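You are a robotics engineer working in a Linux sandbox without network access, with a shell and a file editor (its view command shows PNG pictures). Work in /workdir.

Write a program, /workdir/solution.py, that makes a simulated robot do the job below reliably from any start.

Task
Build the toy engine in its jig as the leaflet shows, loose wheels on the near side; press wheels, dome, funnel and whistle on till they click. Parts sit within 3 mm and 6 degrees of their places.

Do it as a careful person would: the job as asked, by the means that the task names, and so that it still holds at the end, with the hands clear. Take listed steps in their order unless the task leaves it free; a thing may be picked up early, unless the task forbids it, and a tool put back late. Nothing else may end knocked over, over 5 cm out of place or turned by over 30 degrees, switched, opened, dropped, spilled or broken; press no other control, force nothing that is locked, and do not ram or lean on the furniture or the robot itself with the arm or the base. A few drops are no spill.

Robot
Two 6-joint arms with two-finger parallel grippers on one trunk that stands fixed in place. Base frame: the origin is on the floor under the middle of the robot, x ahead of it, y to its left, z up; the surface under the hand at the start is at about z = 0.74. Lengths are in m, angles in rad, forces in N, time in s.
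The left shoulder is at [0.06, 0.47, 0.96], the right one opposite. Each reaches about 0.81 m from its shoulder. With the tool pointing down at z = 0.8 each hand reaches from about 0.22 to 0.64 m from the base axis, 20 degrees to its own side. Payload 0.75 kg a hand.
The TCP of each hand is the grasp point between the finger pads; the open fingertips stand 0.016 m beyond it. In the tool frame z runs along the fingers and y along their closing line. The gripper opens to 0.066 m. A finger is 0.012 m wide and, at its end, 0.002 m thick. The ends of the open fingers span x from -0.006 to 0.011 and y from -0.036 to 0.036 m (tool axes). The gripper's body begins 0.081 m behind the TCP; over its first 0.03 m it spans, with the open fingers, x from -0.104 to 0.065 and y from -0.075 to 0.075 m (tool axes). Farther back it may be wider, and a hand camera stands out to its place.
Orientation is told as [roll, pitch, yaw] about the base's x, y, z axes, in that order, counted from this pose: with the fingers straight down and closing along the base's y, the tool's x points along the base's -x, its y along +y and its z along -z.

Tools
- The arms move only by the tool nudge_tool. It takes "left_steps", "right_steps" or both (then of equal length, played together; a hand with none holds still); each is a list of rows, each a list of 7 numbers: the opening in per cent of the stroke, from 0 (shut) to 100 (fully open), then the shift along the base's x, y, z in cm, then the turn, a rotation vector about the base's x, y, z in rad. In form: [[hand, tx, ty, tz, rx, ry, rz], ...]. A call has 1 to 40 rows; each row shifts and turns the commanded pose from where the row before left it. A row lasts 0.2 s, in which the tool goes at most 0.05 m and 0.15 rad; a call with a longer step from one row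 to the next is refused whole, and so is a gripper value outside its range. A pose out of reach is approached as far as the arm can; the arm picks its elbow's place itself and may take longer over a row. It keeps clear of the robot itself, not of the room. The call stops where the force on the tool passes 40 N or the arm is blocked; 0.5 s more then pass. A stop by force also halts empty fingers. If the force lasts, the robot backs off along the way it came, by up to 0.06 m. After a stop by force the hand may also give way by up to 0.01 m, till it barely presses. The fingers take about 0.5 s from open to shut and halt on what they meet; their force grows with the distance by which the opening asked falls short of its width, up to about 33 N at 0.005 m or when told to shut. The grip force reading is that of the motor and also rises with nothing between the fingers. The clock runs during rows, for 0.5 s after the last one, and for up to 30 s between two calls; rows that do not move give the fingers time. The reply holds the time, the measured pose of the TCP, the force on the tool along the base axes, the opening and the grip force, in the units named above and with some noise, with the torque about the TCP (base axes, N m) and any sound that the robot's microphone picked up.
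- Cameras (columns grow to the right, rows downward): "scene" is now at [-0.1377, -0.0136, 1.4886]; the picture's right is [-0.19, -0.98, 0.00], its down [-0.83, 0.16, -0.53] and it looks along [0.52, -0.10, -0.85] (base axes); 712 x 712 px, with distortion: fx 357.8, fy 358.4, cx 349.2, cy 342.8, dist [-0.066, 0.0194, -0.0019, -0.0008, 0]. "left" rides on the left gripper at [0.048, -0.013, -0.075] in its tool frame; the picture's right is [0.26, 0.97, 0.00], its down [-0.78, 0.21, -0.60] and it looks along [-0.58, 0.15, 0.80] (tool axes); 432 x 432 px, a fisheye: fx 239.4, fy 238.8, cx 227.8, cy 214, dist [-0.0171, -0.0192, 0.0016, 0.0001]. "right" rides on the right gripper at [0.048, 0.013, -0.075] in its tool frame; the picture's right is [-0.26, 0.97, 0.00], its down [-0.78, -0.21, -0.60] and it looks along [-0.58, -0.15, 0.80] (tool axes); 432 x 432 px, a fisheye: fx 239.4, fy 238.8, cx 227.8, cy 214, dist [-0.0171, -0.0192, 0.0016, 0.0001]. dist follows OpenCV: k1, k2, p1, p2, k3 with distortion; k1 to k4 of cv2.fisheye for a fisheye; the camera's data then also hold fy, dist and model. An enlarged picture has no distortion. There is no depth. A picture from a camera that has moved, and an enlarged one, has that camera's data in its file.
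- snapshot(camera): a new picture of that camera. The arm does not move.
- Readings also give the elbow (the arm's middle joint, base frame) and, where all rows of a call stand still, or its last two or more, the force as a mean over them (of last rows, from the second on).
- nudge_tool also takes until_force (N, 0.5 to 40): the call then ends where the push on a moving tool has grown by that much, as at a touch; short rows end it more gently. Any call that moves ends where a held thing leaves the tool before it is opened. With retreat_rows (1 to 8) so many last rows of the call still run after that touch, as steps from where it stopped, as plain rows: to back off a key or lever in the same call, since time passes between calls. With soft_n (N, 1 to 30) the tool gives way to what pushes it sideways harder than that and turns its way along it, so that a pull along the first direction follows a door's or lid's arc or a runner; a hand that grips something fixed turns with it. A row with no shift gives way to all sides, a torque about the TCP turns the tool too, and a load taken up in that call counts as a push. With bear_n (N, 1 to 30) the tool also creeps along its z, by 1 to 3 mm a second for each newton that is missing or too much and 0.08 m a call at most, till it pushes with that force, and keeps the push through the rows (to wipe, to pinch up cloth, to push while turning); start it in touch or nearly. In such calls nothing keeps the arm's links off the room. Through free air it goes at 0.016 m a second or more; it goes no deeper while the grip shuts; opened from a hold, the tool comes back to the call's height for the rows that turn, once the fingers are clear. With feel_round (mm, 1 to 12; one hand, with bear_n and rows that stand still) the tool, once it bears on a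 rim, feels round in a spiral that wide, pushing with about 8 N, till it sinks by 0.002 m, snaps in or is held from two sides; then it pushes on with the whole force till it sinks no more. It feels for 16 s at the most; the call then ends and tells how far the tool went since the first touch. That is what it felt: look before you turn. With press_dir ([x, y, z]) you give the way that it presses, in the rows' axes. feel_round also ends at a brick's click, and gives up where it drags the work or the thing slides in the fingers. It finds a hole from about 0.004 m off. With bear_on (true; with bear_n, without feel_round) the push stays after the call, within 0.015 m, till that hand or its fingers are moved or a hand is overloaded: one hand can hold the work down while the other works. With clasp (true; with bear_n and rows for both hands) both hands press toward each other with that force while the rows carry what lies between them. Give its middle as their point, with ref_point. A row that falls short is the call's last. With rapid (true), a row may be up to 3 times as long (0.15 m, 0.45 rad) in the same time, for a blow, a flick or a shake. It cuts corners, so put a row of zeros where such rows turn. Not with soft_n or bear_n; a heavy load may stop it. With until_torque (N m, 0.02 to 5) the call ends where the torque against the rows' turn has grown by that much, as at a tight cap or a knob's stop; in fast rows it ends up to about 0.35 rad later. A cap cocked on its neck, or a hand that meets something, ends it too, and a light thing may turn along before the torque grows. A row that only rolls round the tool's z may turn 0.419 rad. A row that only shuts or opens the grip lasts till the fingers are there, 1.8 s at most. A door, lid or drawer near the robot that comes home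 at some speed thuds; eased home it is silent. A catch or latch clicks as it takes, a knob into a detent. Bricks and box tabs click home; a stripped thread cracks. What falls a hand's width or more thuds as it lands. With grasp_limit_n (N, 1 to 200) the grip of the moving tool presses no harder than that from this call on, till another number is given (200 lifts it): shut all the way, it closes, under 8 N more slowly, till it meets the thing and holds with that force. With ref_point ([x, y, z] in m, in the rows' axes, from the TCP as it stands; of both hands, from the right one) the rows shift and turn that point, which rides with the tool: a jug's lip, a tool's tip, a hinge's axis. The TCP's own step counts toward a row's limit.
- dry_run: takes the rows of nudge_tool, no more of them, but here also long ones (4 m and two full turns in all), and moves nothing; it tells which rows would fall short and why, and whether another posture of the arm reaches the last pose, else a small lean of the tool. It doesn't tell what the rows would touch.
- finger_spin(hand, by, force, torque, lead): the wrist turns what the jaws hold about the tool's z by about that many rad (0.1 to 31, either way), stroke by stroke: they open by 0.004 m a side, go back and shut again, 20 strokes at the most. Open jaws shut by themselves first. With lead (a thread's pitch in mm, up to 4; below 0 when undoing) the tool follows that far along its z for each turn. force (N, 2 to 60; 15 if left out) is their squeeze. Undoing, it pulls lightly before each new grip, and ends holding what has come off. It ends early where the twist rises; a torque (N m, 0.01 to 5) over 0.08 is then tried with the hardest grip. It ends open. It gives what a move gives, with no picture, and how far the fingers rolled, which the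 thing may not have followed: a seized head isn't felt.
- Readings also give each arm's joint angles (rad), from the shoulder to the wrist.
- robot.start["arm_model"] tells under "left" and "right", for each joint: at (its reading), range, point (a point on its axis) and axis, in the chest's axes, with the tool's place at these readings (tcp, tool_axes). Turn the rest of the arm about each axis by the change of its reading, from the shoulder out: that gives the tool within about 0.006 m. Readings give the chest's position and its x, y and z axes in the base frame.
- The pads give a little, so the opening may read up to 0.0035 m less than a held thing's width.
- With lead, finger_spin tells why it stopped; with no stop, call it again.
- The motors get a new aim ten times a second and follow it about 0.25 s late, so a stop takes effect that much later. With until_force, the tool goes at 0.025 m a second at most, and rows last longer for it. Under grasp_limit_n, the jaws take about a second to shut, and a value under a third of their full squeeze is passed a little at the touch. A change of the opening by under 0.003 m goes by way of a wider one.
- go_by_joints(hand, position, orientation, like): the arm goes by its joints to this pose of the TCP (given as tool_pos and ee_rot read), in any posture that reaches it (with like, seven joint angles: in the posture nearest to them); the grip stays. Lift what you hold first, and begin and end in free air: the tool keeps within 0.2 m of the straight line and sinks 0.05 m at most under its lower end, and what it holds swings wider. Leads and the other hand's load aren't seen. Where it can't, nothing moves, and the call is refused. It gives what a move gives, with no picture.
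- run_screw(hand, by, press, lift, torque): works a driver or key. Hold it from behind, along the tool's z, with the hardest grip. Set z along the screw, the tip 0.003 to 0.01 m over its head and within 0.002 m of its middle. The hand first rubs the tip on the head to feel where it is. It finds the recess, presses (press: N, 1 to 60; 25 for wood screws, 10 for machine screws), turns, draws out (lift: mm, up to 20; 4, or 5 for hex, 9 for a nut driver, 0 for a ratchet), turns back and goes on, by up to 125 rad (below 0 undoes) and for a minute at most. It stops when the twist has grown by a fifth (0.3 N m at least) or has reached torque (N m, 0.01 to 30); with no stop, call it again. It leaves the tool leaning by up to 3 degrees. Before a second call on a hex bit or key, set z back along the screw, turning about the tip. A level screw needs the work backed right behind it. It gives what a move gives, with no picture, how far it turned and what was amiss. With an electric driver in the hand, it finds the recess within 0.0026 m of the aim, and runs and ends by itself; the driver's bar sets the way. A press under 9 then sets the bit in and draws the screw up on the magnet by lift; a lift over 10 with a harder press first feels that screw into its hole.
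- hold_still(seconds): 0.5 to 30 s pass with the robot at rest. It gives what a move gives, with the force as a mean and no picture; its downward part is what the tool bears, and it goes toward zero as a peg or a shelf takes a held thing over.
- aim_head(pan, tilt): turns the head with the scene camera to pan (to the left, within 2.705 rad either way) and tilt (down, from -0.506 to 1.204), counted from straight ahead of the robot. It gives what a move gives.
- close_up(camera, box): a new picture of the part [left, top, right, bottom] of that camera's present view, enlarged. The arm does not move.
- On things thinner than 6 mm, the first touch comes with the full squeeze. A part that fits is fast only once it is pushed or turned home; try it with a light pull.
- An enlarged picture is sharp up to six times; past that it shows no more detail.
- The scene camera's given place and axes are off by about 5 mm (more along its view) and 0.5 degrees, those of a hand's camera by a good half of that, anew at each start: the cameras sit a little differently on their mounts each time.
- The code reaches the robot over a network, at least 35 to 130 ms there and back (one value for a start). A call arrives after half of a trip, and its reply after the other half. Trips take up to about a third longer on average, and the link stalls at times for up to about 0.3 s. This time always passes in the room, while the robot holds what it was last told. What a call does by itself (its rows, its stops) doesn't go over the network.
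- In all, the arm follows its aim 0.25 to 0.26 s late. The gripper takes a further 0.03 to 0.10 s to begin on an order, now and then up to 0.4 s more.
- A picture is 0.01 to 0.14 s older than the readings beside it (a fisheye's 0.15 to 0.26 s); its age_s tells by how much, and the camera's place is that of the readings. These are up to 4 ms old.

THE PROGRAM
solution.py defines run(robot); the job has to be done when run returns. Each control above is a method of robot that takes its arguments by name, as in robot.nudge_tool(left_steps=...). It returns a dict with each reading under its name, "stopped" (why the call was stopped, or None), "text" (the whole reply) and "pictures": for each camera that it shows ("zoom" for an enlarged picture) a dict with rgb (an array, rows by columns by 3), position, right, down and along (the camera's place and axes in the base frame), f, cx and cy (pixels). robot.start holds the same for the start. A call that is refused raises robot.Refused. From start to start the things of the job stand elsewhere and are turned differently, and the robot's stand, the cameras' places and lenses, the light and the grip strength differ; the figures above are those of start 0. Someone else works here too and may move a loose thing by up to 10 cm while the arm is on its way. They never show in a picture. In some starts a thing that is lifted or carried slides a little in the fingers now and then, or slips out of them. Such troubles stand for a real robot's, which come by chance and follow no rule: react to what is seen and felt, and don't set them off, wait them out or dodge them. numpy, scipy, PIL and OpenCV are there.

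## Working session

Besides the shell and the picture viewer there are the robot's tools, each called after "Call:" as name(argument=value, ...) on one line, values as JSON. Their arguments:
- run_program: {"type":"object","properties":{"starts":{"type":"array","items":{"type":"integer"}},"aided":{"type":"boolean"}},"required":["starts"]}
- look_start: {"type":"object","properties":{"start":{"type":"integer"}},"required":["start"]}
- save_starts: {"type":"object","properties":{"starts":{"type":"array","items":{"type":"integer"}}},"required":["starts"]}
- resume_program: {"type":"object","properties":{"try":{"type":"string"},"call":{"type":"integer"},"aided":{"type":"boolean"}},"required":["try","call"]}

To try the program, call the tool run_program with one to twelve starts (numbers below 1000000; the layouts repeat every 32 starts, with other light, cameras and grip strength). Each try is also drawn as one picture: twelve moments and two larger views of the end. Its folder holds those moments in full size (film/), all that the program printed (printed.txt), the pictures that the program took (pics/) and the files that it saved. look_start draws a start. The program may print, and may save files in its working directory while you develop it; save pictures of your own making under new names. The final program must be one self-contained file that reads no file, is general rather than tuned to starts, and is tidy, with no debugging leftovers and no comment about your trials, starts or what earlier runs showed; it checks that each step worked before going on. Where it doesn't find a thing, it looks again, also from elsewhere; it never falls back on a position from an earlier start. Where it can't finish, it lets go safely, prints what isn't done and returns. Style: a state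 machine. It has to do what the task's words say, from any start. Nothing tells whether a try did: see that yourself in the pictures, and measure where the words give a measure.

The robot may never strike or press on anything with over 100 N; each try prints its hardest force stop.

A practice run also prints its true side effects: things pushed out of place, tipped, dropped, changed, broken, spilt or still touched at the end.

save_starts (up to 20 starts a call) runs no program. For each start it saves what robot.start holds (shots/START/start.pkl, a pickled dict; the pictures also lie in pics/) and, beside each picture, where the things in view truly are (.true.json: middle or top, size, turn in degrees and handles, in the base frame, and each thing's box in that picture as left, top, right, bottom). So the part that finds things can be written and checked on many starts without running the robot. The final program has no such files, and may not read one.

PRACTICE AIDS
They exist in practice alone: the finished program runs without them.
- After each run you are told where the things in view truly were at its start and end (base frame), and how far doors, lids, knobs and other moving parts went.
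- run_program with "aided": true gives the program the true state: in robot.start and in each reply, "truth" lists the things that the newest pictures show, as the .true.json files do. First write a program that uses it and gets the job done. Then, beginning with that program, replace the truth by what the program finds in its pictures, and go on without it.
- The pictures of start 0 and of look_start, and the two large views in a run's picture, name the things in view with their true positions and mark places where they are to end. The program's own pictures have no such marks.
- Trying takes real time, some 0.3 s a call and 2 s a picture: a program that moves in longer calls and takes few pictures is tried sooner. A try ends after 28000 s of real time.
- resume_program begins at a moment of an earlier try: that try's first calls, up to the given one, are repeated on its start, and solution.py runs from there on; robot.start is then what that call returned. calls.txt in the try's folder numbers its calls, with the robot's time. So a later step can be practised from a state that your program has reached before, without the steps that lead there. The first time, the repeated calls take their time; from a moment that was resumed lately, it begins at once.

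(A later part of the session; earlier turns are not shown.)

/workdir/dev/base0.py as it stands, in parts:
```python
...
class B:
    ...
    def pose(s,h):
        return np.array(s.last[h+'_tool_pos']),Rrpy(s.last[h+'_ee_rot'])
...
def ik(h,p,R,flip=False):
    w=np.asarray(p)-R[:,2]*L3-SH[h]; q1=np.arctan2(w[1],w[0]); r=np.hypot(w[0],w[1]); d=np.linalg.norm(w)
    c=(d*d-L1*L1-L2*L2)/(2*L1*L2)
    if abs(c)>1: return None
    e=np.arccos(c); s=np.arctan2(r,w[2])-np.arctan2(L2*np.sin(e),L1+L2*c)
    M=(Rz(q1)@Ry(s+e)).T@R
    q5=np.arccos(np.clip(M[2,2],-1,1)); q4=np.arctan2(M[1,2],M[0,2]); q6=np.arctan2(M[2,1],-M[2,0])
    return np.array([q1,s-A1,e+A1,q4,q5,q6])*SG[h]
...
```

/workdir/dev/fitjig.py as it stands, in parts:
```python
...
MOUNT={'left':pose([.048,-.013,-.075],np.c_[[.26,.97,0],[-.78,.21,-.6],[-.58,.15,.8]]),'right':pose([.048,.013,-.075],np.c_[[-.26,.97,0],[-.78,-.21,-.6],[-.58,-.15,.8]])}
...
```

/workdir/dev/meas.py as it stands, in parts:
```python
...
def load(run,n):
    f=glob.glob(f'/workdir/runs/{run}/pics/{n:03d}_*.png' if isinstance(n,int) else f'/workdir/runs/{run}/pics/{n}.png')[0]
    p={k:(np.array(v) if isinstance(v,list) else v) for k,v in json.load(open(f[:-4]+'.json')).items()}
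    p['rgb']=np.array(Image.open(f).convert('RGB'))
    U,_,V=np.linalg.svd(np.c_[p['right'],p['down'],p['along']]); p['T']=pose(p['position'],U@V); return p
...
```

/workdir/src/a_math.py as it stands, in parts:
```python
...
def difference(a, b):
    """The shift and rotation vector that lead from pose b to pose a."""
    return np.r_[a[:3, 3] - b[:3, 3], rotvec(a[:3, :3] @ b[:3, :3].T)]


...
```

```bash
cd /workdir && sed -i 's/^par=dict(.*/par=dict(w=20.05,base=20,top=55.7,step=35.9,end=119,sh=102,uw=8,uz=37,lw=5.45,lz=26,pr=5,h1=152,h2=95.7,h3=120.4,h4=120.4,ch=1.5,cz=2.2,sy=110.45,sr=3.85,sz=50.6,b0=120,b1=149.9,bw=30.25,bz=28.9,c0=95,c1=118.8,cw0=21,cw1=30.25,ckz=28.9,scy=135,scr=3,bbw=20,bev=1.0)/' dev/mjig.py && sed -i "/^par\['w'\]=20/d" dev/fitjig.py && python3 dev/fitjig.py | grep -v '^\[' && cat > dev/kin.py <<'EOF'
exec(open("/workdir/dev/fitjig.py").read().rsplit("if __name__",1)[0])
_ns={}; exec(open('/workdir/dev/base0.py').read(),_ns); fk,ik=_ns['fk'],_ns['ik']
from scipy.optimize import least_squares
out=pickle.load(open('/workdir/tmp/jigfits.pkl','rb'))
D={}
for st,o in out.items():
    L=[e for e in pickle.load(open(f'/workdir/runs/006_start{st}/log.pkl','rb'))]
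    prev=[L[i-1] for i,e in enumerate(L) if e['tag']=='snap'][1:]
    for (n,T,s,c,cov),e in zip(o['views'],prev):
        h=n.split('_')[1]; p=load(f'006_start{st}',n)
        tool=pose(e['r'][h+'_tool_pos'],_ns['Rrpy'](e['r'][h+'_ee_rot']))
        if s>.88 and c>90: D.setdefault((st,h),[]).append(dict(read=p['T'],true=T,cov=cov,tool=tool,q=ik(h,tool[:3,3],tool[:3,:3]),qc=ik(h,*e['cmd'][h]),qr=_ns['q6'](e['r'],h)))
if __name__=='__main__':
  for k in ((0,'right'),(1,'left')):
    print(k); M=np.array([inv(d['tool'])@d['read'] for d in D[k]]); print('mount',M.mean(0)[:3,3]*1e3,M.std(0)[:3,3]*1e3, M.mean(0)[:3,:3].round(4).tolist())
    for d in D[k]:
        Tt=d['true']@inv(MOUNT[k[1]]); Tr=d['read']@inv(MOUNT[k[1]]); e=difference(Tt,Tr)
        print(d['q'],'world',e[:3]*1e3,e[3:]/DEG,'tool',Tr[:3,:3].T@e[:3]*1e3,Tr[:3,:3].T@e[3:]/DEG,'dq',(ik(k[1],Tt[:3,3],Tt[:3,:3])-ik(k[1],Tr[:3,3],Tr[:3,:3]))/DEG)
EOF
python3 dev/kin.py | sed 's/  */ /g'
```

```text
0 [ 480.76 -197.05  739.09] [ 0.03  0.27 -0.36] 0.9804432696250818
1 [534.63  -1.02 738.87] [ 0.13  0.21 -0.02] 0.9739259361039811
2 [432.7   51.94 739.71] [-0.02  0.02 -0.16] 0.9837169196188466
5 [423.29  62.52 742.84] [0.41 0.76 0.09] 0.9856928215428925
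8 [437.47 -54.11 737.69] [-0.18  0.05 -0.31] 0.9183197721347852
10 [481.09 -93.12 741.91] [0.27 0.38 0.23] 0.9842601290672888
(0, 'right')
mount [ 48.04 12.38 -74.39] [0.33 0.25 0.2 ] [[-0.2549, -0.776, -0.5769], [0.967, -0.2052, -0.1511], [-0.0011, -0.5964, 0.8027]]
[ 0.85 -0.01 2. -0.09 0.77 -0.29] world [ 7.24 6.73 -8.14] [-3.3 -2.11 3.26] tool [-5.55 -2.38 11.29] [ 1.83 1.54 -4.5 ] dq [ 1.16 2.79 -1.81 -3.88 0.09 -0.57]
[ 0.49 -0.34 2.42 -0.19 0.59 -0.17] world [ 6.93 5.54 -6.62] [-4.09 -0.91 3.36] tool [-5.3 0.98 9.67] [ 1.72 1.24 -4.94] dq [ 2.18 2.98 -1.12 -5.74 -0.4 2.01]
[ 0.27 0.35 1.49 0. 1.3 -1.54] world [ 4.42 1.78 -10.97] [-4.44 -0.1 2.75] tool [-0.66 -4.71 10.98] [-0.96 4.33 -2.76] dq [ 1.96 2.2 -1.16 -4.45 0.13 0.41]
[ 0.72 -0.09 2.02 0.23 0.88 0.6 ] world [ 2.87 4.58 -11.6 ] [-3.42 -1.74 3.19] tool [-1.18 0.12 12.74] [ 2.92 -0.4 -4.03] dq [ 1.79 2.41 -1.01 -3.92 -0.4 -0.08]
[ 0.1 0.14 1.91 0.65 1. -1.63] world [ -2.57 7.66 -15.55] [-4.24 0.18 3.9 ] tool [ 2.32 4.21 16.85] [-1.61 4.13 -3.68] dq [ 2.84 1.89 -0.89 -4.63 -0.86 0.81]
[ 0.32 -0.1 2.13 0.34 0.95 0.2 ] world [ -0.92 2.73 -13.6 ] [-3.92 -0.4 3.76] tool [ 2.05 -1.83 13.63] [ 3.61 0.64 -4.02] dq [ 2.52 2. -0.17 -4.21 -1.06 0.41]
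[ 1.03 0.23 1.76 -0.47 0.81 1.45] world [ 7.37 9.12 -4.46] [-2.61 -2.25 3.06] tool [-2.87 8.62 8.66] [ 0.53 -1.79 -4.21] dq [ 0.61 2.46 -2.19 -2.87 0.3 -1.62]
[ 0.95 0.03 1.89 -0.3 1.08 0.35] world [ 9.89 4.47 -4.6 ] [-3.03 -2.33 2.88] tool [-9.11 -1.89 7.23] [ 3.13 -0.47 -3.6 ] dq [ 0.8 2.31 -1.36 -3.77 -0.03 -0.78]
[ 0.44 -0.14 2.09 0.11 1.11 0.28] world [ 3.43 -1.13 -11.17] [-3.66 -0.77 3.34] tool [-2.89 -2.82 11.02] [ 3.6 0.04 -3.49] dq [ 1.78 1.97 -0.05 -3.9 -1.02 -0.11]
[0.3 0.06 1.85 0.35 0.87 0.01] world [ 2.04 5.61 -14.43] [-4.15 -0.1 3.45] tool [ 2.22 0.29 15.46] [ 2.87 1.69 -4.25] dq [ 2.05 2.44 -1.19 -4.26 -0.08 0.07]
[ 0.15 -0.37 2.47 0.78 0.55 -1.42] world [ 0.78 10.51 -11.43] [-4.28 0.07 4.01] tool [-0.16 7.45 13.64] [-1.03 2.77 -5.07] dq [ 3.76 2.63 -1.09 -5.43 -1.84 1.98]
[ 0.55 0.25 1.73 -0.25 0.75 0. ] world [ 6.71 5.94 -8.24] [-3.91 -1.1 3.14] tool [-5.18 2.54 10.72] [ 2.16 0.73 -4.6 ] dq [ 1.28 2.46 -1.77 -4.05 0.38 -0.36]
[ 0.74 0.47 1.25 -0.41 1.26 -1.14] world [ 9.07 4.74 -3.71] [-3.67 -2.13 1.86] tool [-2.32 -8.65 6.18] [ 1.24 3.48 -2.8 ] dq [ 1.05 2.48 -2.35 -4.04 0.65 -0.56]
[ 0.16 0.19 1.74 0.11 1.18 -1.11] world [ 3.03 1.32 -12.08] [-4.38 0.3 3.18] tool [-0.95 -2.59 12.22] [ 0.83 4.28 -3.22] dq [ 2.18 2.09 -0.73 -4.56 -0.31 0.61]
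[ 0.33 -0.45 2.47 0.68 0.66 0.49] world [ 0.18 7.9 -13.81] [-3.73 -0.58 3.96] tool [ 4.13 -3.7 14.91] [ 2.8 0.48 -4.67] dq [ 3.07 3.04 -0.6 -3.26 -1.88 -0.55]
(1, 'left')
mount [ 48.35 -12.78 -74.74] [0.12 0.2 0.15] [[0.2559, -0.7763, -0.5761], [0.9667, 0.2054, 0.1525], [-0.0001, -0.5959, 0.803]]
[ 1.17 0.74 0.84 -0.12 1.42 0.71] world [ 6.53 -5.73 -0.71] [-0.61 -1.52 2.25] tool [-8.18 -2.1 2.17] [-0.55 -1.62 -2.19] dq [ 0.13 1.57 -2.54 -1.51 0.13 2.42]
[ 0.54 0.56 1.09 0.1 1.47 -1.27] world [ 6.73 -2.94 -3.52] [ 1.39 -1.14 2.65] tool [-0.89 7.24 3.63] [-1.04 1.62 -2.56] dq [ 0.62 1.44 -1.87 -1.91 -0.08 3.4 ]
[ 0.69 0.02 1.96 0.62 0.76 -0.3 ] world [ 4.88 -2.12 -2.75] [1.02 0.36 1.78] tool [-3.68 2.7 3.88] [-1.38 0.1 -1.56] dq [ 0.47 0.98 -1.1 -2.25 -0.41 3.62]
[ 0.59 0.32 1.49 0.19 1.25 -0.48] world [ 6.36 -3.74 -0.46] [ 1.71 -0.61 2.4 ] tool [-6.41 3.54 1. ] [-1.77 0.84 -2.28] dq [ 0.81 1.42 -2.29 -2.17 0.71 3.88]
[ 0.65 0.01 2.06 0.73 0.67 -1.84] world [ 4.18 -2.34 -4.16] [1.14 0.6 1.67] tool [2.24 2.87 5.19] [ 0.11 1.44 -1.54] dq [ 0.61 1.11 -1.06 -2.51 -0.61 3.98]
[ 0.34 0.31 1.6 0.75 1.12 -1.41] world [ 4.36 -2.98 -2.59] [2.76 1.59 2.11] tool [-1.16 4.34 3.79] [-0.48 2.65 -2.71] dq [ 1.08 1.13 -2.4 -3.42 0.36 5.79]
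[ 0.98 0.33 1.51 -0.4 1.11 1.87] world [ 6.4 -6.98 1.74] [-1.01 -1.51 1.18] tool [-0.22 -9.58 0.94] [ 1.32 -0.81 -1.51] dq [ 0.21 1.06 -1.54 -1.26 -0.49 2.1 ]
[ 0.7 -0.05 1.92 0.03 1.27 -0.44] world [10.62 -2.79 -3.67] [ 0.76 -1.42 1.8 ] tool [-7.01 8.55 3.46] [-1.62 0.04 -1.79] dq [ 0.09 1.6 -1.16 -1.57 -1.07 2.35]
[ 0.59 0.26 1.61 -0.27 0.99 -0.58] world [ 4.39 -5.5 -2.04] [-0.25 -2.17 1.53] tool [-6.31 1.72 3.31] [-2.13 -0.25 -1.59] dq [ 0.94 0.61 0.07 -2.46 -1.71 4. ]
[0.73 0.23 1.77 0.09 0.72 1.07] world [ 5.37 -4.52 -0.88] [-0.1 -0.51 1.39] tool [-2.98 -5.28 3.65] [ 0.13 -0.95 -1.13] dq [ 0.37 1.03 -1.2 -1.42 -0.41 2.55]
[ 0.63 -0.17 2.22 -0.22 0.5 0.6 ] world [ 4.45 -6.28 3.1 ] [-0.54 -0.22 0.73] tool [-6.12 -5.46 1.25] [ 0.02 -0.44 -0.83] dq [ 0.61 0.92 -1.44 -0.94 0.26 2.1 ]
```

```bash
cd /workdir && ls -la . src dev runs tmp | head -100 && cat src/a_math.py src/b_shape.py
```

```text
.:
total 48
drwxr-xr-x  9 agent agent 4096 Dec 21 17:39 .
drwxr-xr-x 22 root  root  4096 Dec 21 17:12 ..
drwxr-xr-x  2 agent agent 4096 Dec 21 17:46 dev
drwxr-xr-x  2 agent agent 4096 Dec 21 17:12 pics
drwxr-xr-x 12 agent agent 4096 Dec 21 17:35 runs
drwxr-xr-x 18 agent agent 4096 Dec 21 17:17 shots
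-rw-r--r--  1 agent agent 5665 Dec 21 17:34 solution.py
drwxr-xr-x  2 agent agent 4096 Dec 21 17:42 src
drwxr-xr-x  3 agent agent 4096 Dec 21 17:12 start0
drwxr-xr-x  2 agent agent 4096 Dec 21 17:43 tmp

dev:
total 48
drwxr-xr-x 2 agent agent 4096 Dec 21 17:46 .
drwxr-xr-x 9 agent agent 4096 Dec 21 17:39 ..
-rw-r--r-- 1 agent agent 4073 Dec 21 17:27 base0.py
-rw-r--r-- 1 agent agent  722 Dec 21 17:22 e1.py
-rw-r--r-- 1 agent agent  893 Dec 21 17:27 e2.py
-rw-r--r-- 1 agent agent 1592 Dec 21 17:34 e3.py
-rw-r--r-- 1 agent agent 2696 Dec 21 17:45 fitjig.py
-rw-r--r-- 1 agent agent 1279 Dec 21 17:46 kin.py
-rw-r--r-- 1 agent agent 5309 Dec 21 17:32 meas.py
-rw-r--r-- 1 agent agent 1920 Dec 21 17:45 mjig.py
-rw-r--r-- 1 agent agent  760 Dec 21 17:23 mont.py

runs:
total 48
drwxr-xr-x 12 agent agent 4096 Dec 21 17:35 .
drwxr-xr-x  9 agent agent 4096 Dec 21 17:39 ..
drwxr-xr-x  4 agent agent 4096 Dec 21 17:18 002_start0
drwxr-xr-x  3 agent agent 4096 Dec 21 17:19 003_start1
drwxr-xr-x  4 agent agent 4096 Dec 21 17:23 004_start0
drwxr-xr-x  4 agent agent 4096 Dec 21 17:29 005_start0
drwxr-xr-x  4 agent agent 4096 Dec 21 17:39 006_start0
drwxr-xr-x  4 agent agent 4096 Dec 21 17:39 006_start1
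drwxr-xr-x  4 agent agent 4096 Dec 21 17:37 006_start10
drwxr-xr-x  4 agent agent 4096 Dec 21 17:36 006_start2
drwxr-xr-x  4 agent agent 4096 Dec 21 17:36 006_start5
drwxr-xr-x  4 agent agent 4096 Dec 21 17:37 006_start8

src:
total 36
drwxr-xr-x 2 agent agent  4096 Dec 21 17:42 .
drwxr-xr-x 9 agent agent  4096 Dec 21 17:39 ..
-rw-r--r-- 1 agent agent  2259 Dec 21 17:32 a_math.py
-rw-r--r-- 1 agent agent  5833 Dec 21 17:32 b_shape.py
-rw-r--r-- 1 agent agent 14655 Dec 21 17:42 d_vision.py

tmp:
total 6448
drwxr-xr-x 2 agent agent    4096 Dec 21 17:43 .
drwxr-xr-x 9 agent agent    4096 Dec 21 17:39 ..
-rw-r--r-- 1 agent agent    1562 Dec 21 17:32 Ts.pkl
-rw-r--r-- 1 agent agent   98914 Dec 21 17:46 jigfits.pkl
-rw-r--r-- 1 agent agent    1025 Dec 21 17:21 jigpos.py
-rw-r--r-- 1 agent agent 3940958 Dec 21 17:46 m.png
-rw-r--r-- 1 agent agent 2535078 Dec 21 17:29 m1.png
-rw-r--r-- 1 agent agent    1164 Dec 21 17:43 t.py
"""Builds the wooden toy engine in its jig, in the order of the leaflet.

The head camera finds the jig and the parts. Every grasp and every fitting is then steered by the
camera on the hand, which matches the outlines of the jig, the parts and its own fingers.
Lengths are in metres unless a table says millimetres; poses are 4 x 4 matrices.
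"""
import itertools

import cv2
import numpy as np
from scipy.spatial import ConvexHull

MM = 1e-3
DEG = np.pi / 180
X, Y, Z = np.eye(3)
HANDS = ("left", "right")


# ----------------------------------------------------------------------------- poses

def unit(v):
    v = np.asarray(v, float)
    return v / np.maximum(np.linalg.norm(v, axis=-1, keepdims=True), 1e-12)


def rot(vector):
    return cv2.Rodrigues(np.asarray(vector, float))[0]


def rotvec(matrix):
    sine = 0.5 * np.array([matrix[2, 1] - matrix[1, 2], matrix[0, 2] - matrix[2, 0], matrix[1, 0] - matrix[0, 1]])
    angle = np.arctan2(np.linalg.norm(sine), 0.5 * (np.trace(matrix) - 1))
    if angle > 3.1:
        return cv2.Rodrigues(np.ascontiguousarray(matrix))[0].ravel()
    return unit(sine) * angle


def turn_between(a, b):
    """The shortest rotation vector that takes direction a to direction b."""
    axis = np.cross(a, b)
    return unit(axis) * np.arctan2(np.linalg.norm(axis), np.dot(a, b))


def pose(position=(0, 0, 0), rotation=None):
    out = np.eye(4)
    out[:3, 3] = position
    if rotation is not None:
        out[:3, :3] = rotation
    return out


def inv(p):
    return pose(-p[:3, :3].T @ p[:3, 3], p[:3, :3].T)


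def apply(p, points):
    return np.asarray(points) @ p[:3, :3].T + p[:3, 3]


def shifted(p, shift):
    return pose(p[:3, 3] + shift, p[:3, :3])


def motion(step, pivot):
    """The rigid motion that turns by step[3:] about the pivot and then shifts by step[:3]."""
    turn = rot(step[3:])
    return pose(pivot - turn @ pivot + step[:3], turn)


def difference(a, b):
    """The shift and rotation vector that lead from pose b to pose a."""
    return np.r_[a[:3, 3] - b[:3, 3], rotvec(a[:3, :3] @ b[:3, :3].T)]


def stepped(p, step):
    return motion(step, p[:3, 3]) @ p


def norm(v):
    return float(np.linalg.norm(v))


def wrap(angle):
    return (angle + np.pi) % (2 * np.pi) - np.pi


# ----------------------------------------------------------------------------- shapes

SMOOTH, RIDGE, VALLEY = range(3)


class Shape:
    """Edges for matching with a picture, and convex solids for hiding and for collisions.

    The building methods take millimetres."""

    def __init__(self):
        self.ends, self.normals, self.kinds = np.zeros((0, 2, 3)), np.zeros((0, 2, 3)), np.zeros(0, int)
        self.solids, self.corners = [], []

    def mesh(self, vertices, faces):
        vertices = np.asarray(vertices, float) * MM
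        sides, rows = {}, []
        for face in faces:
            loop = vertices[face]
            normal = np.cross(loop - loop[0], np.roll(loop, -1, 0) - loop[0]).sum(0)
            if norm(normal) > 1e-12:
                for a, b in zip(face, face[1:] + face[:1]):
                    sides[a, b] = unit(normal)
        for (a, b), left in sides.items():
            right = sides.get((b, a))
            if a < b and right is not None and left @ right < 0.9999:
                convex = np.cross(left, right) @ (vertices[b] - vertices[a]) > 0
                if left @ right < 0.9:
                    rows.append((a, b, left, right, RIDGE if convex else VALLEY))
                elif convex:
                    rows.append((a, b, left, right, SMOOTH))
        self.ends = np.r_[self.ends, [vertices[[r[0], r[1]]] for r in rows]]
        self.normals = np.r_[self.normals, [r[2:4] for r in rows]]
        self.kinds = np.r_[self.kinds, [r[4] for r in rows]]
        return self

    def solid(self, points):
        points = np.asarray(points, float).reshape(-1, 3) * MM
        hull = ConvexHull(points)
        self.solids.append(np.unique(hull.equations.round(6), axis=0))
        self.corners.append(points[hull.vertices])
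        return self

    def loft(self, rings, solid=True):
        """Joins rings of points, each counter-clockwise as seen from the last one."""
        n = len(rings[0])
        faces = [list(range(n))[::-1], [(len(rings) - 1) * n + i for i in range(n)]]
        for k, i in itertools.product(range(len(rings) - 1), range(n)):
            faces.append([k * n + i, k * n + (i + 1) % n, (k + 1) * n + (i + 1) % n, (k + 1) * n + i])
        self.mesh(np.concatenate(rings), faces)
        return self.solid(rings) if solid else self

    def slab(self, x, y, z, corner=0.0, bevel=0.0):
        """A box over the given ranges, with cut upright corners and bevelled top and bottom edges."""
        def ring(height, inset):
            (x0, x1), (y0, y1) = (x[0] + inset, x[1] - inset), (y[0] + inset, y[1] - inset)
            c = corner - 0.586 * inset
            if corner == 0:
                return np.array([(x0, y0, height), (x1, y0, height), (x1, y1, height), (x0, y1, height)])
            return np.array([(a, b, height) for a, b in ((x0 + c, y0), (x1 - c, y0), (x1, y0 + c), (x1, y1 - c),
                                                         (x1 - c, y1), (x0 + c, y1), (x0, y1 - c), (x0, y0 + c))])
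        levels = [(z[0], bevel), (z[0] + bevel, 0), (z[1] - bevel, 0), (z[1], bevel)] if bevel else zip(z, (0, 0))
        return self.loft([ring(*level) for level in levels])

    def prism(self, outline, x, solid=True):
        """An outline in (y, z), counter-clockwise, drawn out over a range of x."""
        return self.loft([np.array([(end, a, b) for a, b in outline]) for end in x], solid)

    def lathe(self, profile, at=(0, 0), pieces=None):
        """A profile of (radius, z) from the bottom up; pieces are the index ranges of its convex parts."""
        self.loft([circle(radius, height, at, 36) for radius, height in profile], solid=False)
        for first, last in pieces or [(0, len(profile) - 1)]:
            self.solid([circle(radius, height, at, 16) for radius, height in profile[first:last + 1]])
        return self

    def mark(self, loop, normal):
        """A closed line on a flat face: the rim of a hole or of a painted spot."""
        loop = np.asarray(loop, float) * MM
        self.ends = np.r_[self.ends, np.stack([loop, np.roll(loop, -1, 0)], 1)]
        self.normals = np.r_[self.normals, np.tile(normal, (len(loop), 2, 1))]
        self.kinds = np.r_[self.kinds, [RIDGE] * len(loop)]
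        return self

    def holes(self, radius, places, bottom, top):
        for at in places:
            self.mark(circle(radius, top, at), Z).mark(circle(radius, bottom, at), -Z)
        return self


def circle(radius, height, at=(0, 0), count=24):
    angles = np.arange(count) * 2 * np.pi / count
    return np.c_[at[0] + radius * np.cos(angles), at[1] + radius * np.sin(angles), np.full(count, height)]


class Body:
    """A shape at a pose."""

    def __init__(self, shape, place, colour=None):
        self.shape, self.pose, self.colour = shape, place, colour

    def hides(self, eye, points, skin=0.25 * MM):
        """Which of the points the body hides from the eye."""
        back = inv(self.pose)
        eye, points = apply(back, eye), apply(back, points)
        rays = points - eye
        directions, hidden = unit(rays), np.zeros(len(points), bool)
        for planes, corners in zip(self.shape.solids, self.shape.corners):
            centre = corners.mean(0)
            miss = np.linalg.norm(np.cross(directions, centre - eye), axis=1)
            near = np.flatnonzero(~hidden & (miss < np.linalg.norm(corners - centre, axis=1).max()))
            if len(near):
                height = planes[:, :3] @ eye + planes[:, 3] + skin
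                slope = rays[near] @ planes[:, :3].T
                crossing = -height / np.where(np.abs(slope) < 1e-12, 1e-12, slope)
                enter = np.where(slope < 0, crossing, 0).max(1)
                leave = np.where(slope >= 0, crossing, 1).min(1)
                hidden[near] = np.maximum(enter, 0) < np.minimum(leave, 1)
        return hidden
```

```bash
cd /workdir && cat src/d_vision.py && cat dev/base0.py
```

```text
# ----------------------------------------------------------------------------- pictures

# Typical colours of each material, lit and in shade, in a picture whose mat has the colour MAT.
MAT = np.array([100.0, 110.0, 106.0])
PALETTE = {
    "mat": [(100, 110, 106), (88, 106, 108), (114, 116, 108), (62, 70, 68), (135, 145, 142), (44, 49, 46)],
    "wood": [(228, 175, 125), (212, 190, 148), (185, 160, 120), (150, 105, 65), (110, 90, 58), (235, 208, 185)],
    "walnut": [(108, 64, 44), (66, 36, 18), (130, 90, 75)],
    "red": [(205, 60, 50), (140, 25, 15), (225, 95, 85)],
    "yellow": [(230, 185, 75), (170, 120, 5), (225, 175, 40)],
    "green": [(48, 128, 65), (12, 75, 30), (80, 160, 95)],
    "blue": [(25, 75, 145), (5, 45, 90), (75, 125, 200)],
    "white": [(225, 224, 228), (175, 175, 178)],
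    "black": [(40, 37, 46), (14, 13, 16), (75, 73, 90)],
}
COLOURS = list(PALETTE)


def tone(rgb):
    """Colour coordinates in which shade counts for little."""
    total = rgb.sum(-1) + 45
    return np.stack([(rgb[..., 0] - rgb[..., 1]) / total, (rgb[..., 1] - rgb[..., 2]) / total,
                     0.075 * np.log(total)], -1).astype(np.float32)


def colour_table():
    """The chance of each material for every colour on a grid of 64 levels a channel."""
    levels = np.arange(64) ** 2 / 11.0
    tones = tone(np.stack(np.meshgrid(levels, levels, levels, indexing="ij"), -1)).reshape(-1, 3)
    gaps = np.stack([np.min([np.linalg.norm(tones - typical, axis=1) for typical in tone(np.array(PALETTE[name], float))], 0)
                     for name in COLOURS])
    weights = np.exp((gaps.min(0) - gaps) / 0.008)
    return (weights / weights.sum(0)).astype(np.float32)


COLOUR_TABLE = colour_table()


class View:
    """A picture with its lens and the pose at which its camera is believed to be."""

    def __init__(self, picture):
        left, _, right = np.linalg.svd(np.c_[picture["right"], picture["down"], picture["along"]])
        self.pose = pose(picture["position"], left @ right)
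        self.image = cv2.GaussianBlur(np.asarray(picture["rgb"], np.float32), (0, 0), 0.7)
        self.size = np.array(self.image.shape[1::-1])
        self.focal = np.array([picture["f"], picture.get("fy", picture["f"])])
        self.centre = np.array([picture["cx"], picture["cy"]])
        self.fisheye = picture.get("model") == "fisheye"
        self.dist = np.asarray(picture.get("dist", np.zeros(5)), float)
        self.mat, self.codes, self.chances = MAT, None, {}

    @property
    def eye(self):
        return self.pose[:3, 3]

    def project(self, points):
        x, y, z = np.moveaxis((np.asarray(points) - self.eye) @ self.pose[:3, :3], -1, 0)
        k = self.dist
        if self.fisheye:
            across = np.maximum(np.hypot(x, y), 1e-9)
            angle = np.arctan2(across, z)
            scale = angle * np.polyval([k[3], k[2], k[1], k[0], 1], np.minimum(angle, 1.5) ** 2) / across
            return np.stack([x * scale, y * scale], -1) * self.focal + self.centre
        a, b = x / np.maximum(z, 1e-3), y / np.maximum(z, 1e-3)
        r2 = a * a + b * b
        scale = 1 + k[0] * r2 + k[1] * r2 * r2
        return np.stack([a * scale + 2 * k[2] * a * b + k[3] * (r2 + 2 * a * a),
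                         b * scale + k[2] * (r2 + 2 * b * b) + 2 * k[3] * a * b], -1) * self.focal + self.centre

    def shows(self, pixels, margin=4):
        inside = ((pixels > margin) & (pixels < self.size - 1 - margin)).all(-1)
        if self.fisheye:
            inside &= np.linalg.norm(pixels - self.centre, axis=-1) < 0.93 * self.focal[0]
        return inside

    def balance(self, points, guess=None):
        """Takes the colour of the mat from points that mostly lie on it."""
        pixels = self.project(points)
        colours = sample(self.image, pixels[self.shows(pixels)])
        colours = colours[colours.sum(1) > 90]
        if guess is not None and len(colours):
            colours = colours[np.linalg.norm((tone(colours) - tone(guess)) * (1, 1, 0.6), axis=1) < 0.05]
        self.mat = np.median(colours, 0) if len(colours) > 30 else MAT if guess is None else guess
        self.codes, self.chances = None, {}

    def chance(self, colour, blur=0.0):
        """For each pixel, the chance that it shows this material."""
        if self.codes is None:
            levels = np.sqrt(self.image * (11 * MAT / self.mat).astype(np.float32)).round().clip(0, 63).astype(np.int32)
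            self.codes = (levels[..., 0] * 64 + levels[..., 1]) * 64 + levels[..., 2]
        if (colour, blur) not in self.chances:
            self.chances[colour, blur] = (cv2.GaussianBlur(self.chance(colour), (0, 0), blur) if blur
                                          else COLOUR_TABLE[COLOURS.index(colour)][self.codes])
        return self.chances[colour, blur]


def sample(image, pixels):
    """Reads an image between its pixels."""
    count = int(np.prod(pixels.shape[:-1]))
    flat = np.zeros((-(-max(count, 1) // 1024) * 1024, 2), np.float32)
    flat[:count] = pixels.reshape(-1, 2)
    values = cv2.remap(image, flat.reshape(-1, 1024, 2), None, cv2.INTER_LINEAR, borderMode=cv2.BORDER_REPLICATE)
    return values.reshape((-1,) + image.shape[2:])[:count].reshape(pixels.shape[:-1] + image.shape[2:])


class Outline:
    """The points on the edges of some bodies that a view should show."""

    def __init__(self, view, bodies, hiders, moved, spacing=4.0):
        self.view = view
        eye = apply(inv(moved), view.eye)
        points, tangents, outward, rim, colours = (np.concatenate(column) for column in
                                                   zip(*(self.trace(body, eye, moved, spacing) for body in bodies)))
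        keep = view.shows(view.project(apply(moved, points)))
        for body in bodies:
            keep[keep] = ~body.hides(eye, points[keep])
        for body in hiders:
            keep[keep] = ~body.hides(view.eye, apply(moved, points[keep]), skin=-0.8 * MM)
        points, tangents, outward, rim, colours = (column[keep] for column in (points, tangents, outward, rim, colours))
        beside = points + outward * (2.5 / view.focal[0]) * np.linalg.norm(points - eye, axis=1, keepdims=True)
        beyond = eye + unit(beside - eye) * 1.5
        for body, start, ends in [(b, eye, beyond) for b in bodies] + [(b, view.eye, apply(moved, beyond)) for b in hiders]:
            alike = rim & (colours == COLOURS.index(body.colour))
            if alike.any():
                rim[alike] = ~body.hides(start, ends[alike], skin=0)
        self.points, self.tangents, self.outward, self.rim, self.colours = points, tangents, outward, rim, colours

    def trace(self, body, eye, moved, spacing):
        """Points, directions and outward sides of the body's edges; rims are where it ends in the picture."""
        shape, turn = body.shape, body.pose[:3, :3]
        sight = apply(inv(body.pose), eye) - shape.ends.mean(1)
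        facing = np.einsum("ekj,ej->ek", shape.normals, sight) > 0
        rim = (facing[:, 0] != facing[:, 1]) & (shape.kinds != VALLEY)
        edges = np.flatnonzero(rim | (facing.all(1) & (shape.kinds != SMOOTH)))
        ends = apply(body.pose, shape.ends[edges])
        lengths = np.linalg.norm(np.diff(self.view.project(apply(moved, ends)), axis=1)[:, 0], axis=1)
        total = np.r_[0, np.cumsum(np.minimum(lengths, 600))]
        marks = np.arange(spacing / 2, total[-1], spacing)
        which = np.searchsorted(total, marks) - 1
        share = ((marks - total[which]) / np.diff(total)[which])[:, None]
        points = ends[which, 0] * (1 - share) + ends[which, 1] * share
        tangents = unit(ends[which, 1] - ends[which, 0])
        outward = unit(np.cross(tangents, eye - points))
        outward *= np.where((outward * (shape.normals[edges[which]].sum(1) @ turn.T)).sum(1) < 0, -1, 1)[:, None]
        return points, tangents, outward, rim[edges[which]], np.full(len(points), COLOURS.index(body.colour))

    def linearise(self, moved, pivot, spread):
        """Pixels, outward normals, and how the pixels move with each column of the spread."""
        points, turn = apply(moved, self.points), moved[:3, :3]
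        pixels = self.view.project(points)
        slopes = np.stack([self.view.project(points + 1e-5 * axis) - pixels for axis in (X, Y, Z)], -1) / 1e-5
        along = unit(np.einsum("nij,nj->ni", slopes, self.tangents @ turn.T))
        normals = np.c_[along[:, 1], -along[:, 0]]
        normals *= np.sign(np.einsum("ni,nij,nj->n", normals, slopes, self.outward @ turn.T))[:, None]
        speeds = spread[:3].T[None] + np.cross(spread[3:].T[None], (points - apply(moved, pivot))[:, None])
        return pixels, normals, np.einsum("nij,nkj->nik", slopes, speeds)

    def own_colour(self, pixels, blur=0.0, among=slice(None)):
        """The chance, at some pixels for each point, of that point's own material."""
        colours, out = self.colours[among], np.zeros(pixels.shape[:-1], np.float32)
        for colour in np.unique(colours):
            out[colours == colour] = sample(self.view.chance(COLOURS[colour], blur), pixels[colours == colour])
        return out

    def edges(self, pixels, normals, reach):
        """Where edges of the picture cross each normal, and how well each suits the point."""
        steps = np.arange(-reach - 3, reach + 3.1, 0.5)
        line = pixels[:, None] + normals[:, None] * steps[:, None]
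        along = np.c_[-normals[:, 1], normals[:, 0]][:, None] * 1.5
        values = sum(sample(self.view.image, line + k * along) for k in (-1, 0, 1)) * (MAT / self.view.mat / 3)
        slope = np.linalg.norm(values[:, 6:-4] - values[:, 4:-6], axis=2)
        before, here, after = slope[:, :-2], slope[:, 1:-1], slope[:, 2:]
        peak = (here > before) & (here >= after) & (here > 2.5)
        offsets = steps[6:-6] + np.where(peak, 0.25 * (before - after) / np.minimum(before - 2 * here + after, -1e-6), 0)
        own = self.own_colour(line)
        inside, outside = np.maximum(own[:, :-12], own[:, 3:-9]), np.minimum(own[:, 12:], own[:, 9:-3])
        suits = np.where(self.rim[:, None], 0.1 + 0.9 * (0.25 + 0.75 * inside) * (1 - outside),
                         0.1 + 0.4 * np.maximum(inside, outside))
        return offsets, np.where(peak, here / (here + 8), 0) * suits


class Match:
    """The rigid motion that lays the outlines of some bodies onto what the views show.

    The columns of spread are the likely motions about the pivot, one standard deviation each."""

    def __init__(self, views, bodies, hiders, pivot, spread):
        self.views, self.bodies, self.hiders = views, bodies, hiders
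        self.pivot, self.spread = np.asarray(pivot, float), spread
        self.amounts = np.zeros(spread.shape[1])
        self.information = np.eye(spread.shape[1])
        self.score, self.count = 0.0, 0
        outlines = self.outlines()
        if sum(outline.rim.sum() for outline in outlines) >= 8:
            if self.search(outlines):
                outlines = self.outlines()
            self.refine(outlines, 7, (3.0, 2.5, 2.0, 1.5))
            self.refine(self.outlines(), 4, (1.5, 1.2, 1.0, 0.8, 0.8))

    @property
    def motion(self):
        return motion(self.spread @ self.amounts, self.pivot)

    @property
    def covariance(self):
        return self.spread @ np.linalg.inv(self.information) @ self.spread.T

    def outlines(self):
        return [Outline(view, self.bodies, self.hiders, self.motion) for view in self.views]

    def search(self, outlines):
        """Tries many motions against the blurred colours, narrowing in on the best."""
        random, size = np.random.default_rng(0), len(self.amounts)
        doubt, searched = np.eye(size), False
        for _ in range(9):
            parts = []
            for outline in outlines:
                rims = np.flatnonzero(outline.rim)
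                rims = rims[::len(rims) // 160 + 1]
                parts.append([outline, rims] + [column[rims] for column in outline.linearise(self.motion, self.pivot, self.spread)])
            width = np.median(np.concatenate([np.linalg.norm(part[4] @ doubt, axis=(1, 2)) for part in parts]))
            if width < 2.0:
                break
            blur = float(2 ** np.clip(np.floor(np.log2(width / 3)), 0, 3))
            tries = random.standard_normal((900, size)) @ doubt.T * 1.2
            merit = -0.004 * ((self.amounts + tries) ** 2).sum(1)
            for outline, rims, pixels, normals, speeds in parts:
                at, step = pixels[:, None] + np.einsum("nik,tk->nti", speeds, tries), normals[:, None] * (1.5 + blur)
                contrast = outline.own_colour(at - step, blur, rims) - outline.own_colour(at + step, blur, rims)
                merit += contrast.sum(0) / sum(len(part[1]) for part in parts)
            best = tries[np.argsort(-merit)[:25]]
            centre = best[:8].mean(0)
            doubt = np.linalg.cholesky((best - centre).T @ (best - centre) / len(best) + 0.04 * doubt @ doubt.T)
            self.amounts, searched = self.amounts + centre, True
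        return searched

    def refine(self, outlines, reach, widths):
        """Draws the outline to the nearest suitable edges, with a narrowing tolerance in pixels."""
        rows = []
        for outline in outlines:
            pixels, normals, speeds = outline.linearise(self.motion, self.pivot, self.spread)
            rows.append((np.einsum("ni,nik->nk", normals, speeds), *outline.edges(pixels, normals, reach), outline.rim))
        slopes, offsets, strengths, rim = (np.concatenate(column) for column in zip(*rows))
        if not rim.any():
            return
        start = self.amounts
        for width in widths:
            misses = offsets - (slopes @ (self.amounts - start))[:, None]
            pulls = strengths * np.exp(-0.5 * (misses / width) ** 2)
            total = pulls.sum(1)
            weights = total / (total + 0.12) * np.where(rim, 1, 0.6)
            trust = weights / (0.5 * width) ** 2 / max(1, weights.sum() / 60)
            self.information = slopes.T @ (slopes * trust[:, None]) + np.eye(len(start))
            pull = slopes.T @ (trust * (pulls * misses).sum(1) / (total + 1e-9)) - self.amounts
            self.amounts = self.amounts + np.linalg.solve(self.information, pull)
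        found = (strengths * np.exp(-0.5 * (misses / 1.2) ** 2)).max(1)
        self.score, self.count = float(np.minimum(found[rim] / 0.35, 1).mean()), int(rim.sum())


def spread_of(shift, turn):
    """Likely motions from standard deviations along and about the axes; zero rules a motion out."""
    sizes = np.r_[np.broadcast_to(shift, 3), np.broadcast_to(turn, 3)]
    return np.diag(sizes)[:, sizes > 0]


import numpy as np, pickle, time, os
from scipy.spatial.transform import Rotation as Rot
R0=np.diag([-1.,1.,-1.])
def Rrpy(rpy): return Rot.from_euler('xyz',rpy).as_matrix()@R0
def Rv(v): return Rot.from_rotvec(v).as_matrix()
def Rz(a): return Rv([0,0,a])
class B:
    def __init__(s,robot):
        s.r=robot; s.last=robot.start; s.log=[]; s.grip={'left':100,'right':100}
        s.cmd={h:s.pose(h) for h in ('left','right')}
    def pose(s,h):
        return np.array(s.last[h+'_tool_pos']),Rrpy(s.last[h+'_ee_rot'])
    def rec(s,r,tag=''):
        if 'left_tool_pos' in r: s.last=r
        s.log.append(dict(tag=tag,t=time.time(),cmd={h:(p.copy(),R.copy()) for h,(p,R) in s.cmd.items()},r={k:v for k,v in r.items() if k not in('pictures',)}))
        return r
    def rows(s,h,p,R,step=0.04,rstep=0.12,n=1):
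        p0,Ra=s.cmd[h]; d=np.array(p)-p0; w=Rot.from_matrix(R@Ra.T).as_rotvec()
        n=max(n,int(np.ceil(max(np.linalg.norm(d)/step,np.linalg.norm(w)/rstep))))
        return [[s.grip[h],*(d/n*100),*(w/n)] for _ in range(n)]
    def send(s,h,rows,tag='',**kw):
        rows=[[float(v) for v in q] for q in rows]
        for i in range(0,len(rows),40):
            part=rows[i:i+40]
            r=s.r.nudge_tool(**{h+'_steps':part},**kw)
            p,R=s.cmd[h]
            for q in part: p=p+np.array(q[1:4])/100; R=Rv(q[4:7])@R
            s.cmd[h]=(p,R); s.rec(r,tag)
            if r['stopped']: print('STOPPED',tag,r['stopped']); break
        return r
    def go(s,h,p,R=None,tag='',step=0.04,rstep=0.12,n=1,still=0,**kw):
        if R is None: R=s.cmd[h][1]
        return s.send(h,s.rows(h,p,R,step,rstep,n)+[[s.grip[h],0,0,0,0,0,0]]*still,tag,**kw)
    def hand(s,h,g,n=3,**kw):
        s.grip[h]=g; return s.send(h,[[g,0,0,0,0,0,0]]*n,'grip',**kw)
    def err(s,h):
        p,R=s.pose(h); return (p-s.cmd[h][0])*1000,np.degrees(Rot.from_matrix(R@s.cmd[h][1].T).as_rotvec())
    def show(s,h,tag=''):
        e,w=s.err(h); l=s.last
        print(tag,h,'t',l['clock'],'p',l[h+'_tool_pos'],'e',np.round(e,1),np.round(w,2),'F',l[h+'_force'],'gap',l[h+'_finger_gap'],l[h+'_gripper_force'])
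    def snap(s,c): return s.rec(s.r.snapshot(camera=c),'snap')['pictures'][c]
    def zoom(s,c,box): return s.rec(s.r.close_up(camera=c,box=[int(v) for v in box]),'zoom')['pictures']['zoom']
    def save(s): pickle.dump(s.log,open('log.pkl','wb'))
def proj(p,P):
    d=np.asarray(P)-np.array(p['position']); x=d@p['right']; y=d@p['down']; z=d@p['along']
    if p.get('model')=='fisheye':
        r=np.hypot(x,y); th=np.arctan2(r,z); k=p['dist']; t=th*(1+k[0]*th**2+k[1]*th**4+k[2]*th**6+k[3]*th**8)/np.maximum(r,1e-9)
        return np.stack([p['f']*x*t+p['cx'],p['fy']*y*t+p['cy']],-1)
    a,b=x/z,y/z
    if 'dist' not in p: return np.stack([p['f']*a+p['cx'],p.get('fy',p['f'])*b+p['cy']],-1)
    k1,k2,p1,p2,k3=p['dist']; r2=a*a+b*b; s=1+k1*r2+k2*r2*r2
    return np.stack([p['f']*(a*s+2*p1*a*b+p2*(r2+2*a*a))+p['cx'],p['fy']*(b*s+p1*(r2+2*b*b)+2*p2*a*b)+p['cy']],-1)
def boxat(p,P,half):
    u,v=proj(p,P); n=p['rgb'].shape[0]
    u=np.clip(u,half,n-half); v=np.clip(v,half,n-half)
    return [u-half,v-half,u+half,v+half]
def Ry(a): return Rv([0,a,0])
def Rx(a): return Rv([a,0,0])
SH={'left':np.array([0.06,0.47,0.96]),'right':np.array([0.06,-0.47,0.96])}
SG={'left':np.array([-1,1,1,-1,1,-1.]),'right':np.ones(6)}
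L1=np.hypot(0.3,0.06); A1=np.arctan2(0.06,0.3); L2=0.3; L3=0.1997
def fk(h,q):
    q=np.asarray(q)*SG[h]; W=Rz(q[0]); F=W@Ry(q[1]+q[2]); R=F@Rz(q[3])@Ry(q[4])@Rz(q[5])
    return SH[h]+W@Ry(q[1]+A1)[:,2]*L1+F[:,2]*L2+R[:,2]*L3,R
def ik(h,p,R,flip=False):
    w=np.asarray(p)-R[:,2]*L3-SH[h]; q1=np.arctan2(w[1],w[0]); r=np.hypot(w[0],w[1]); d=np.linalg.norm(w)
    c=(d*d-L1*L1-L2*L2)/(2*L1*L2)
    if abs(c)>1: return None
    e=np.arccos(c); s=np.arctan2(r,w[2])-np.arctan2(L2*np.sin(e),L1+L2*c)
    M=(Rz(q1)@Ry(s+e)).T@R
    q5=np.arccos(np.clip(M[2,2],-1,1)); q4=np.arctan2(M[1,2],M[0,2]); q6=np.arctan2(M[2,1],-M[2,0])
    return np.array([q1,s-A1,e+A1,q4,q5,q6])*SG[h]
def q6(r,h): return np.array(r[h+'_joint angles'])[[0,1,3,4,5,6]]
```

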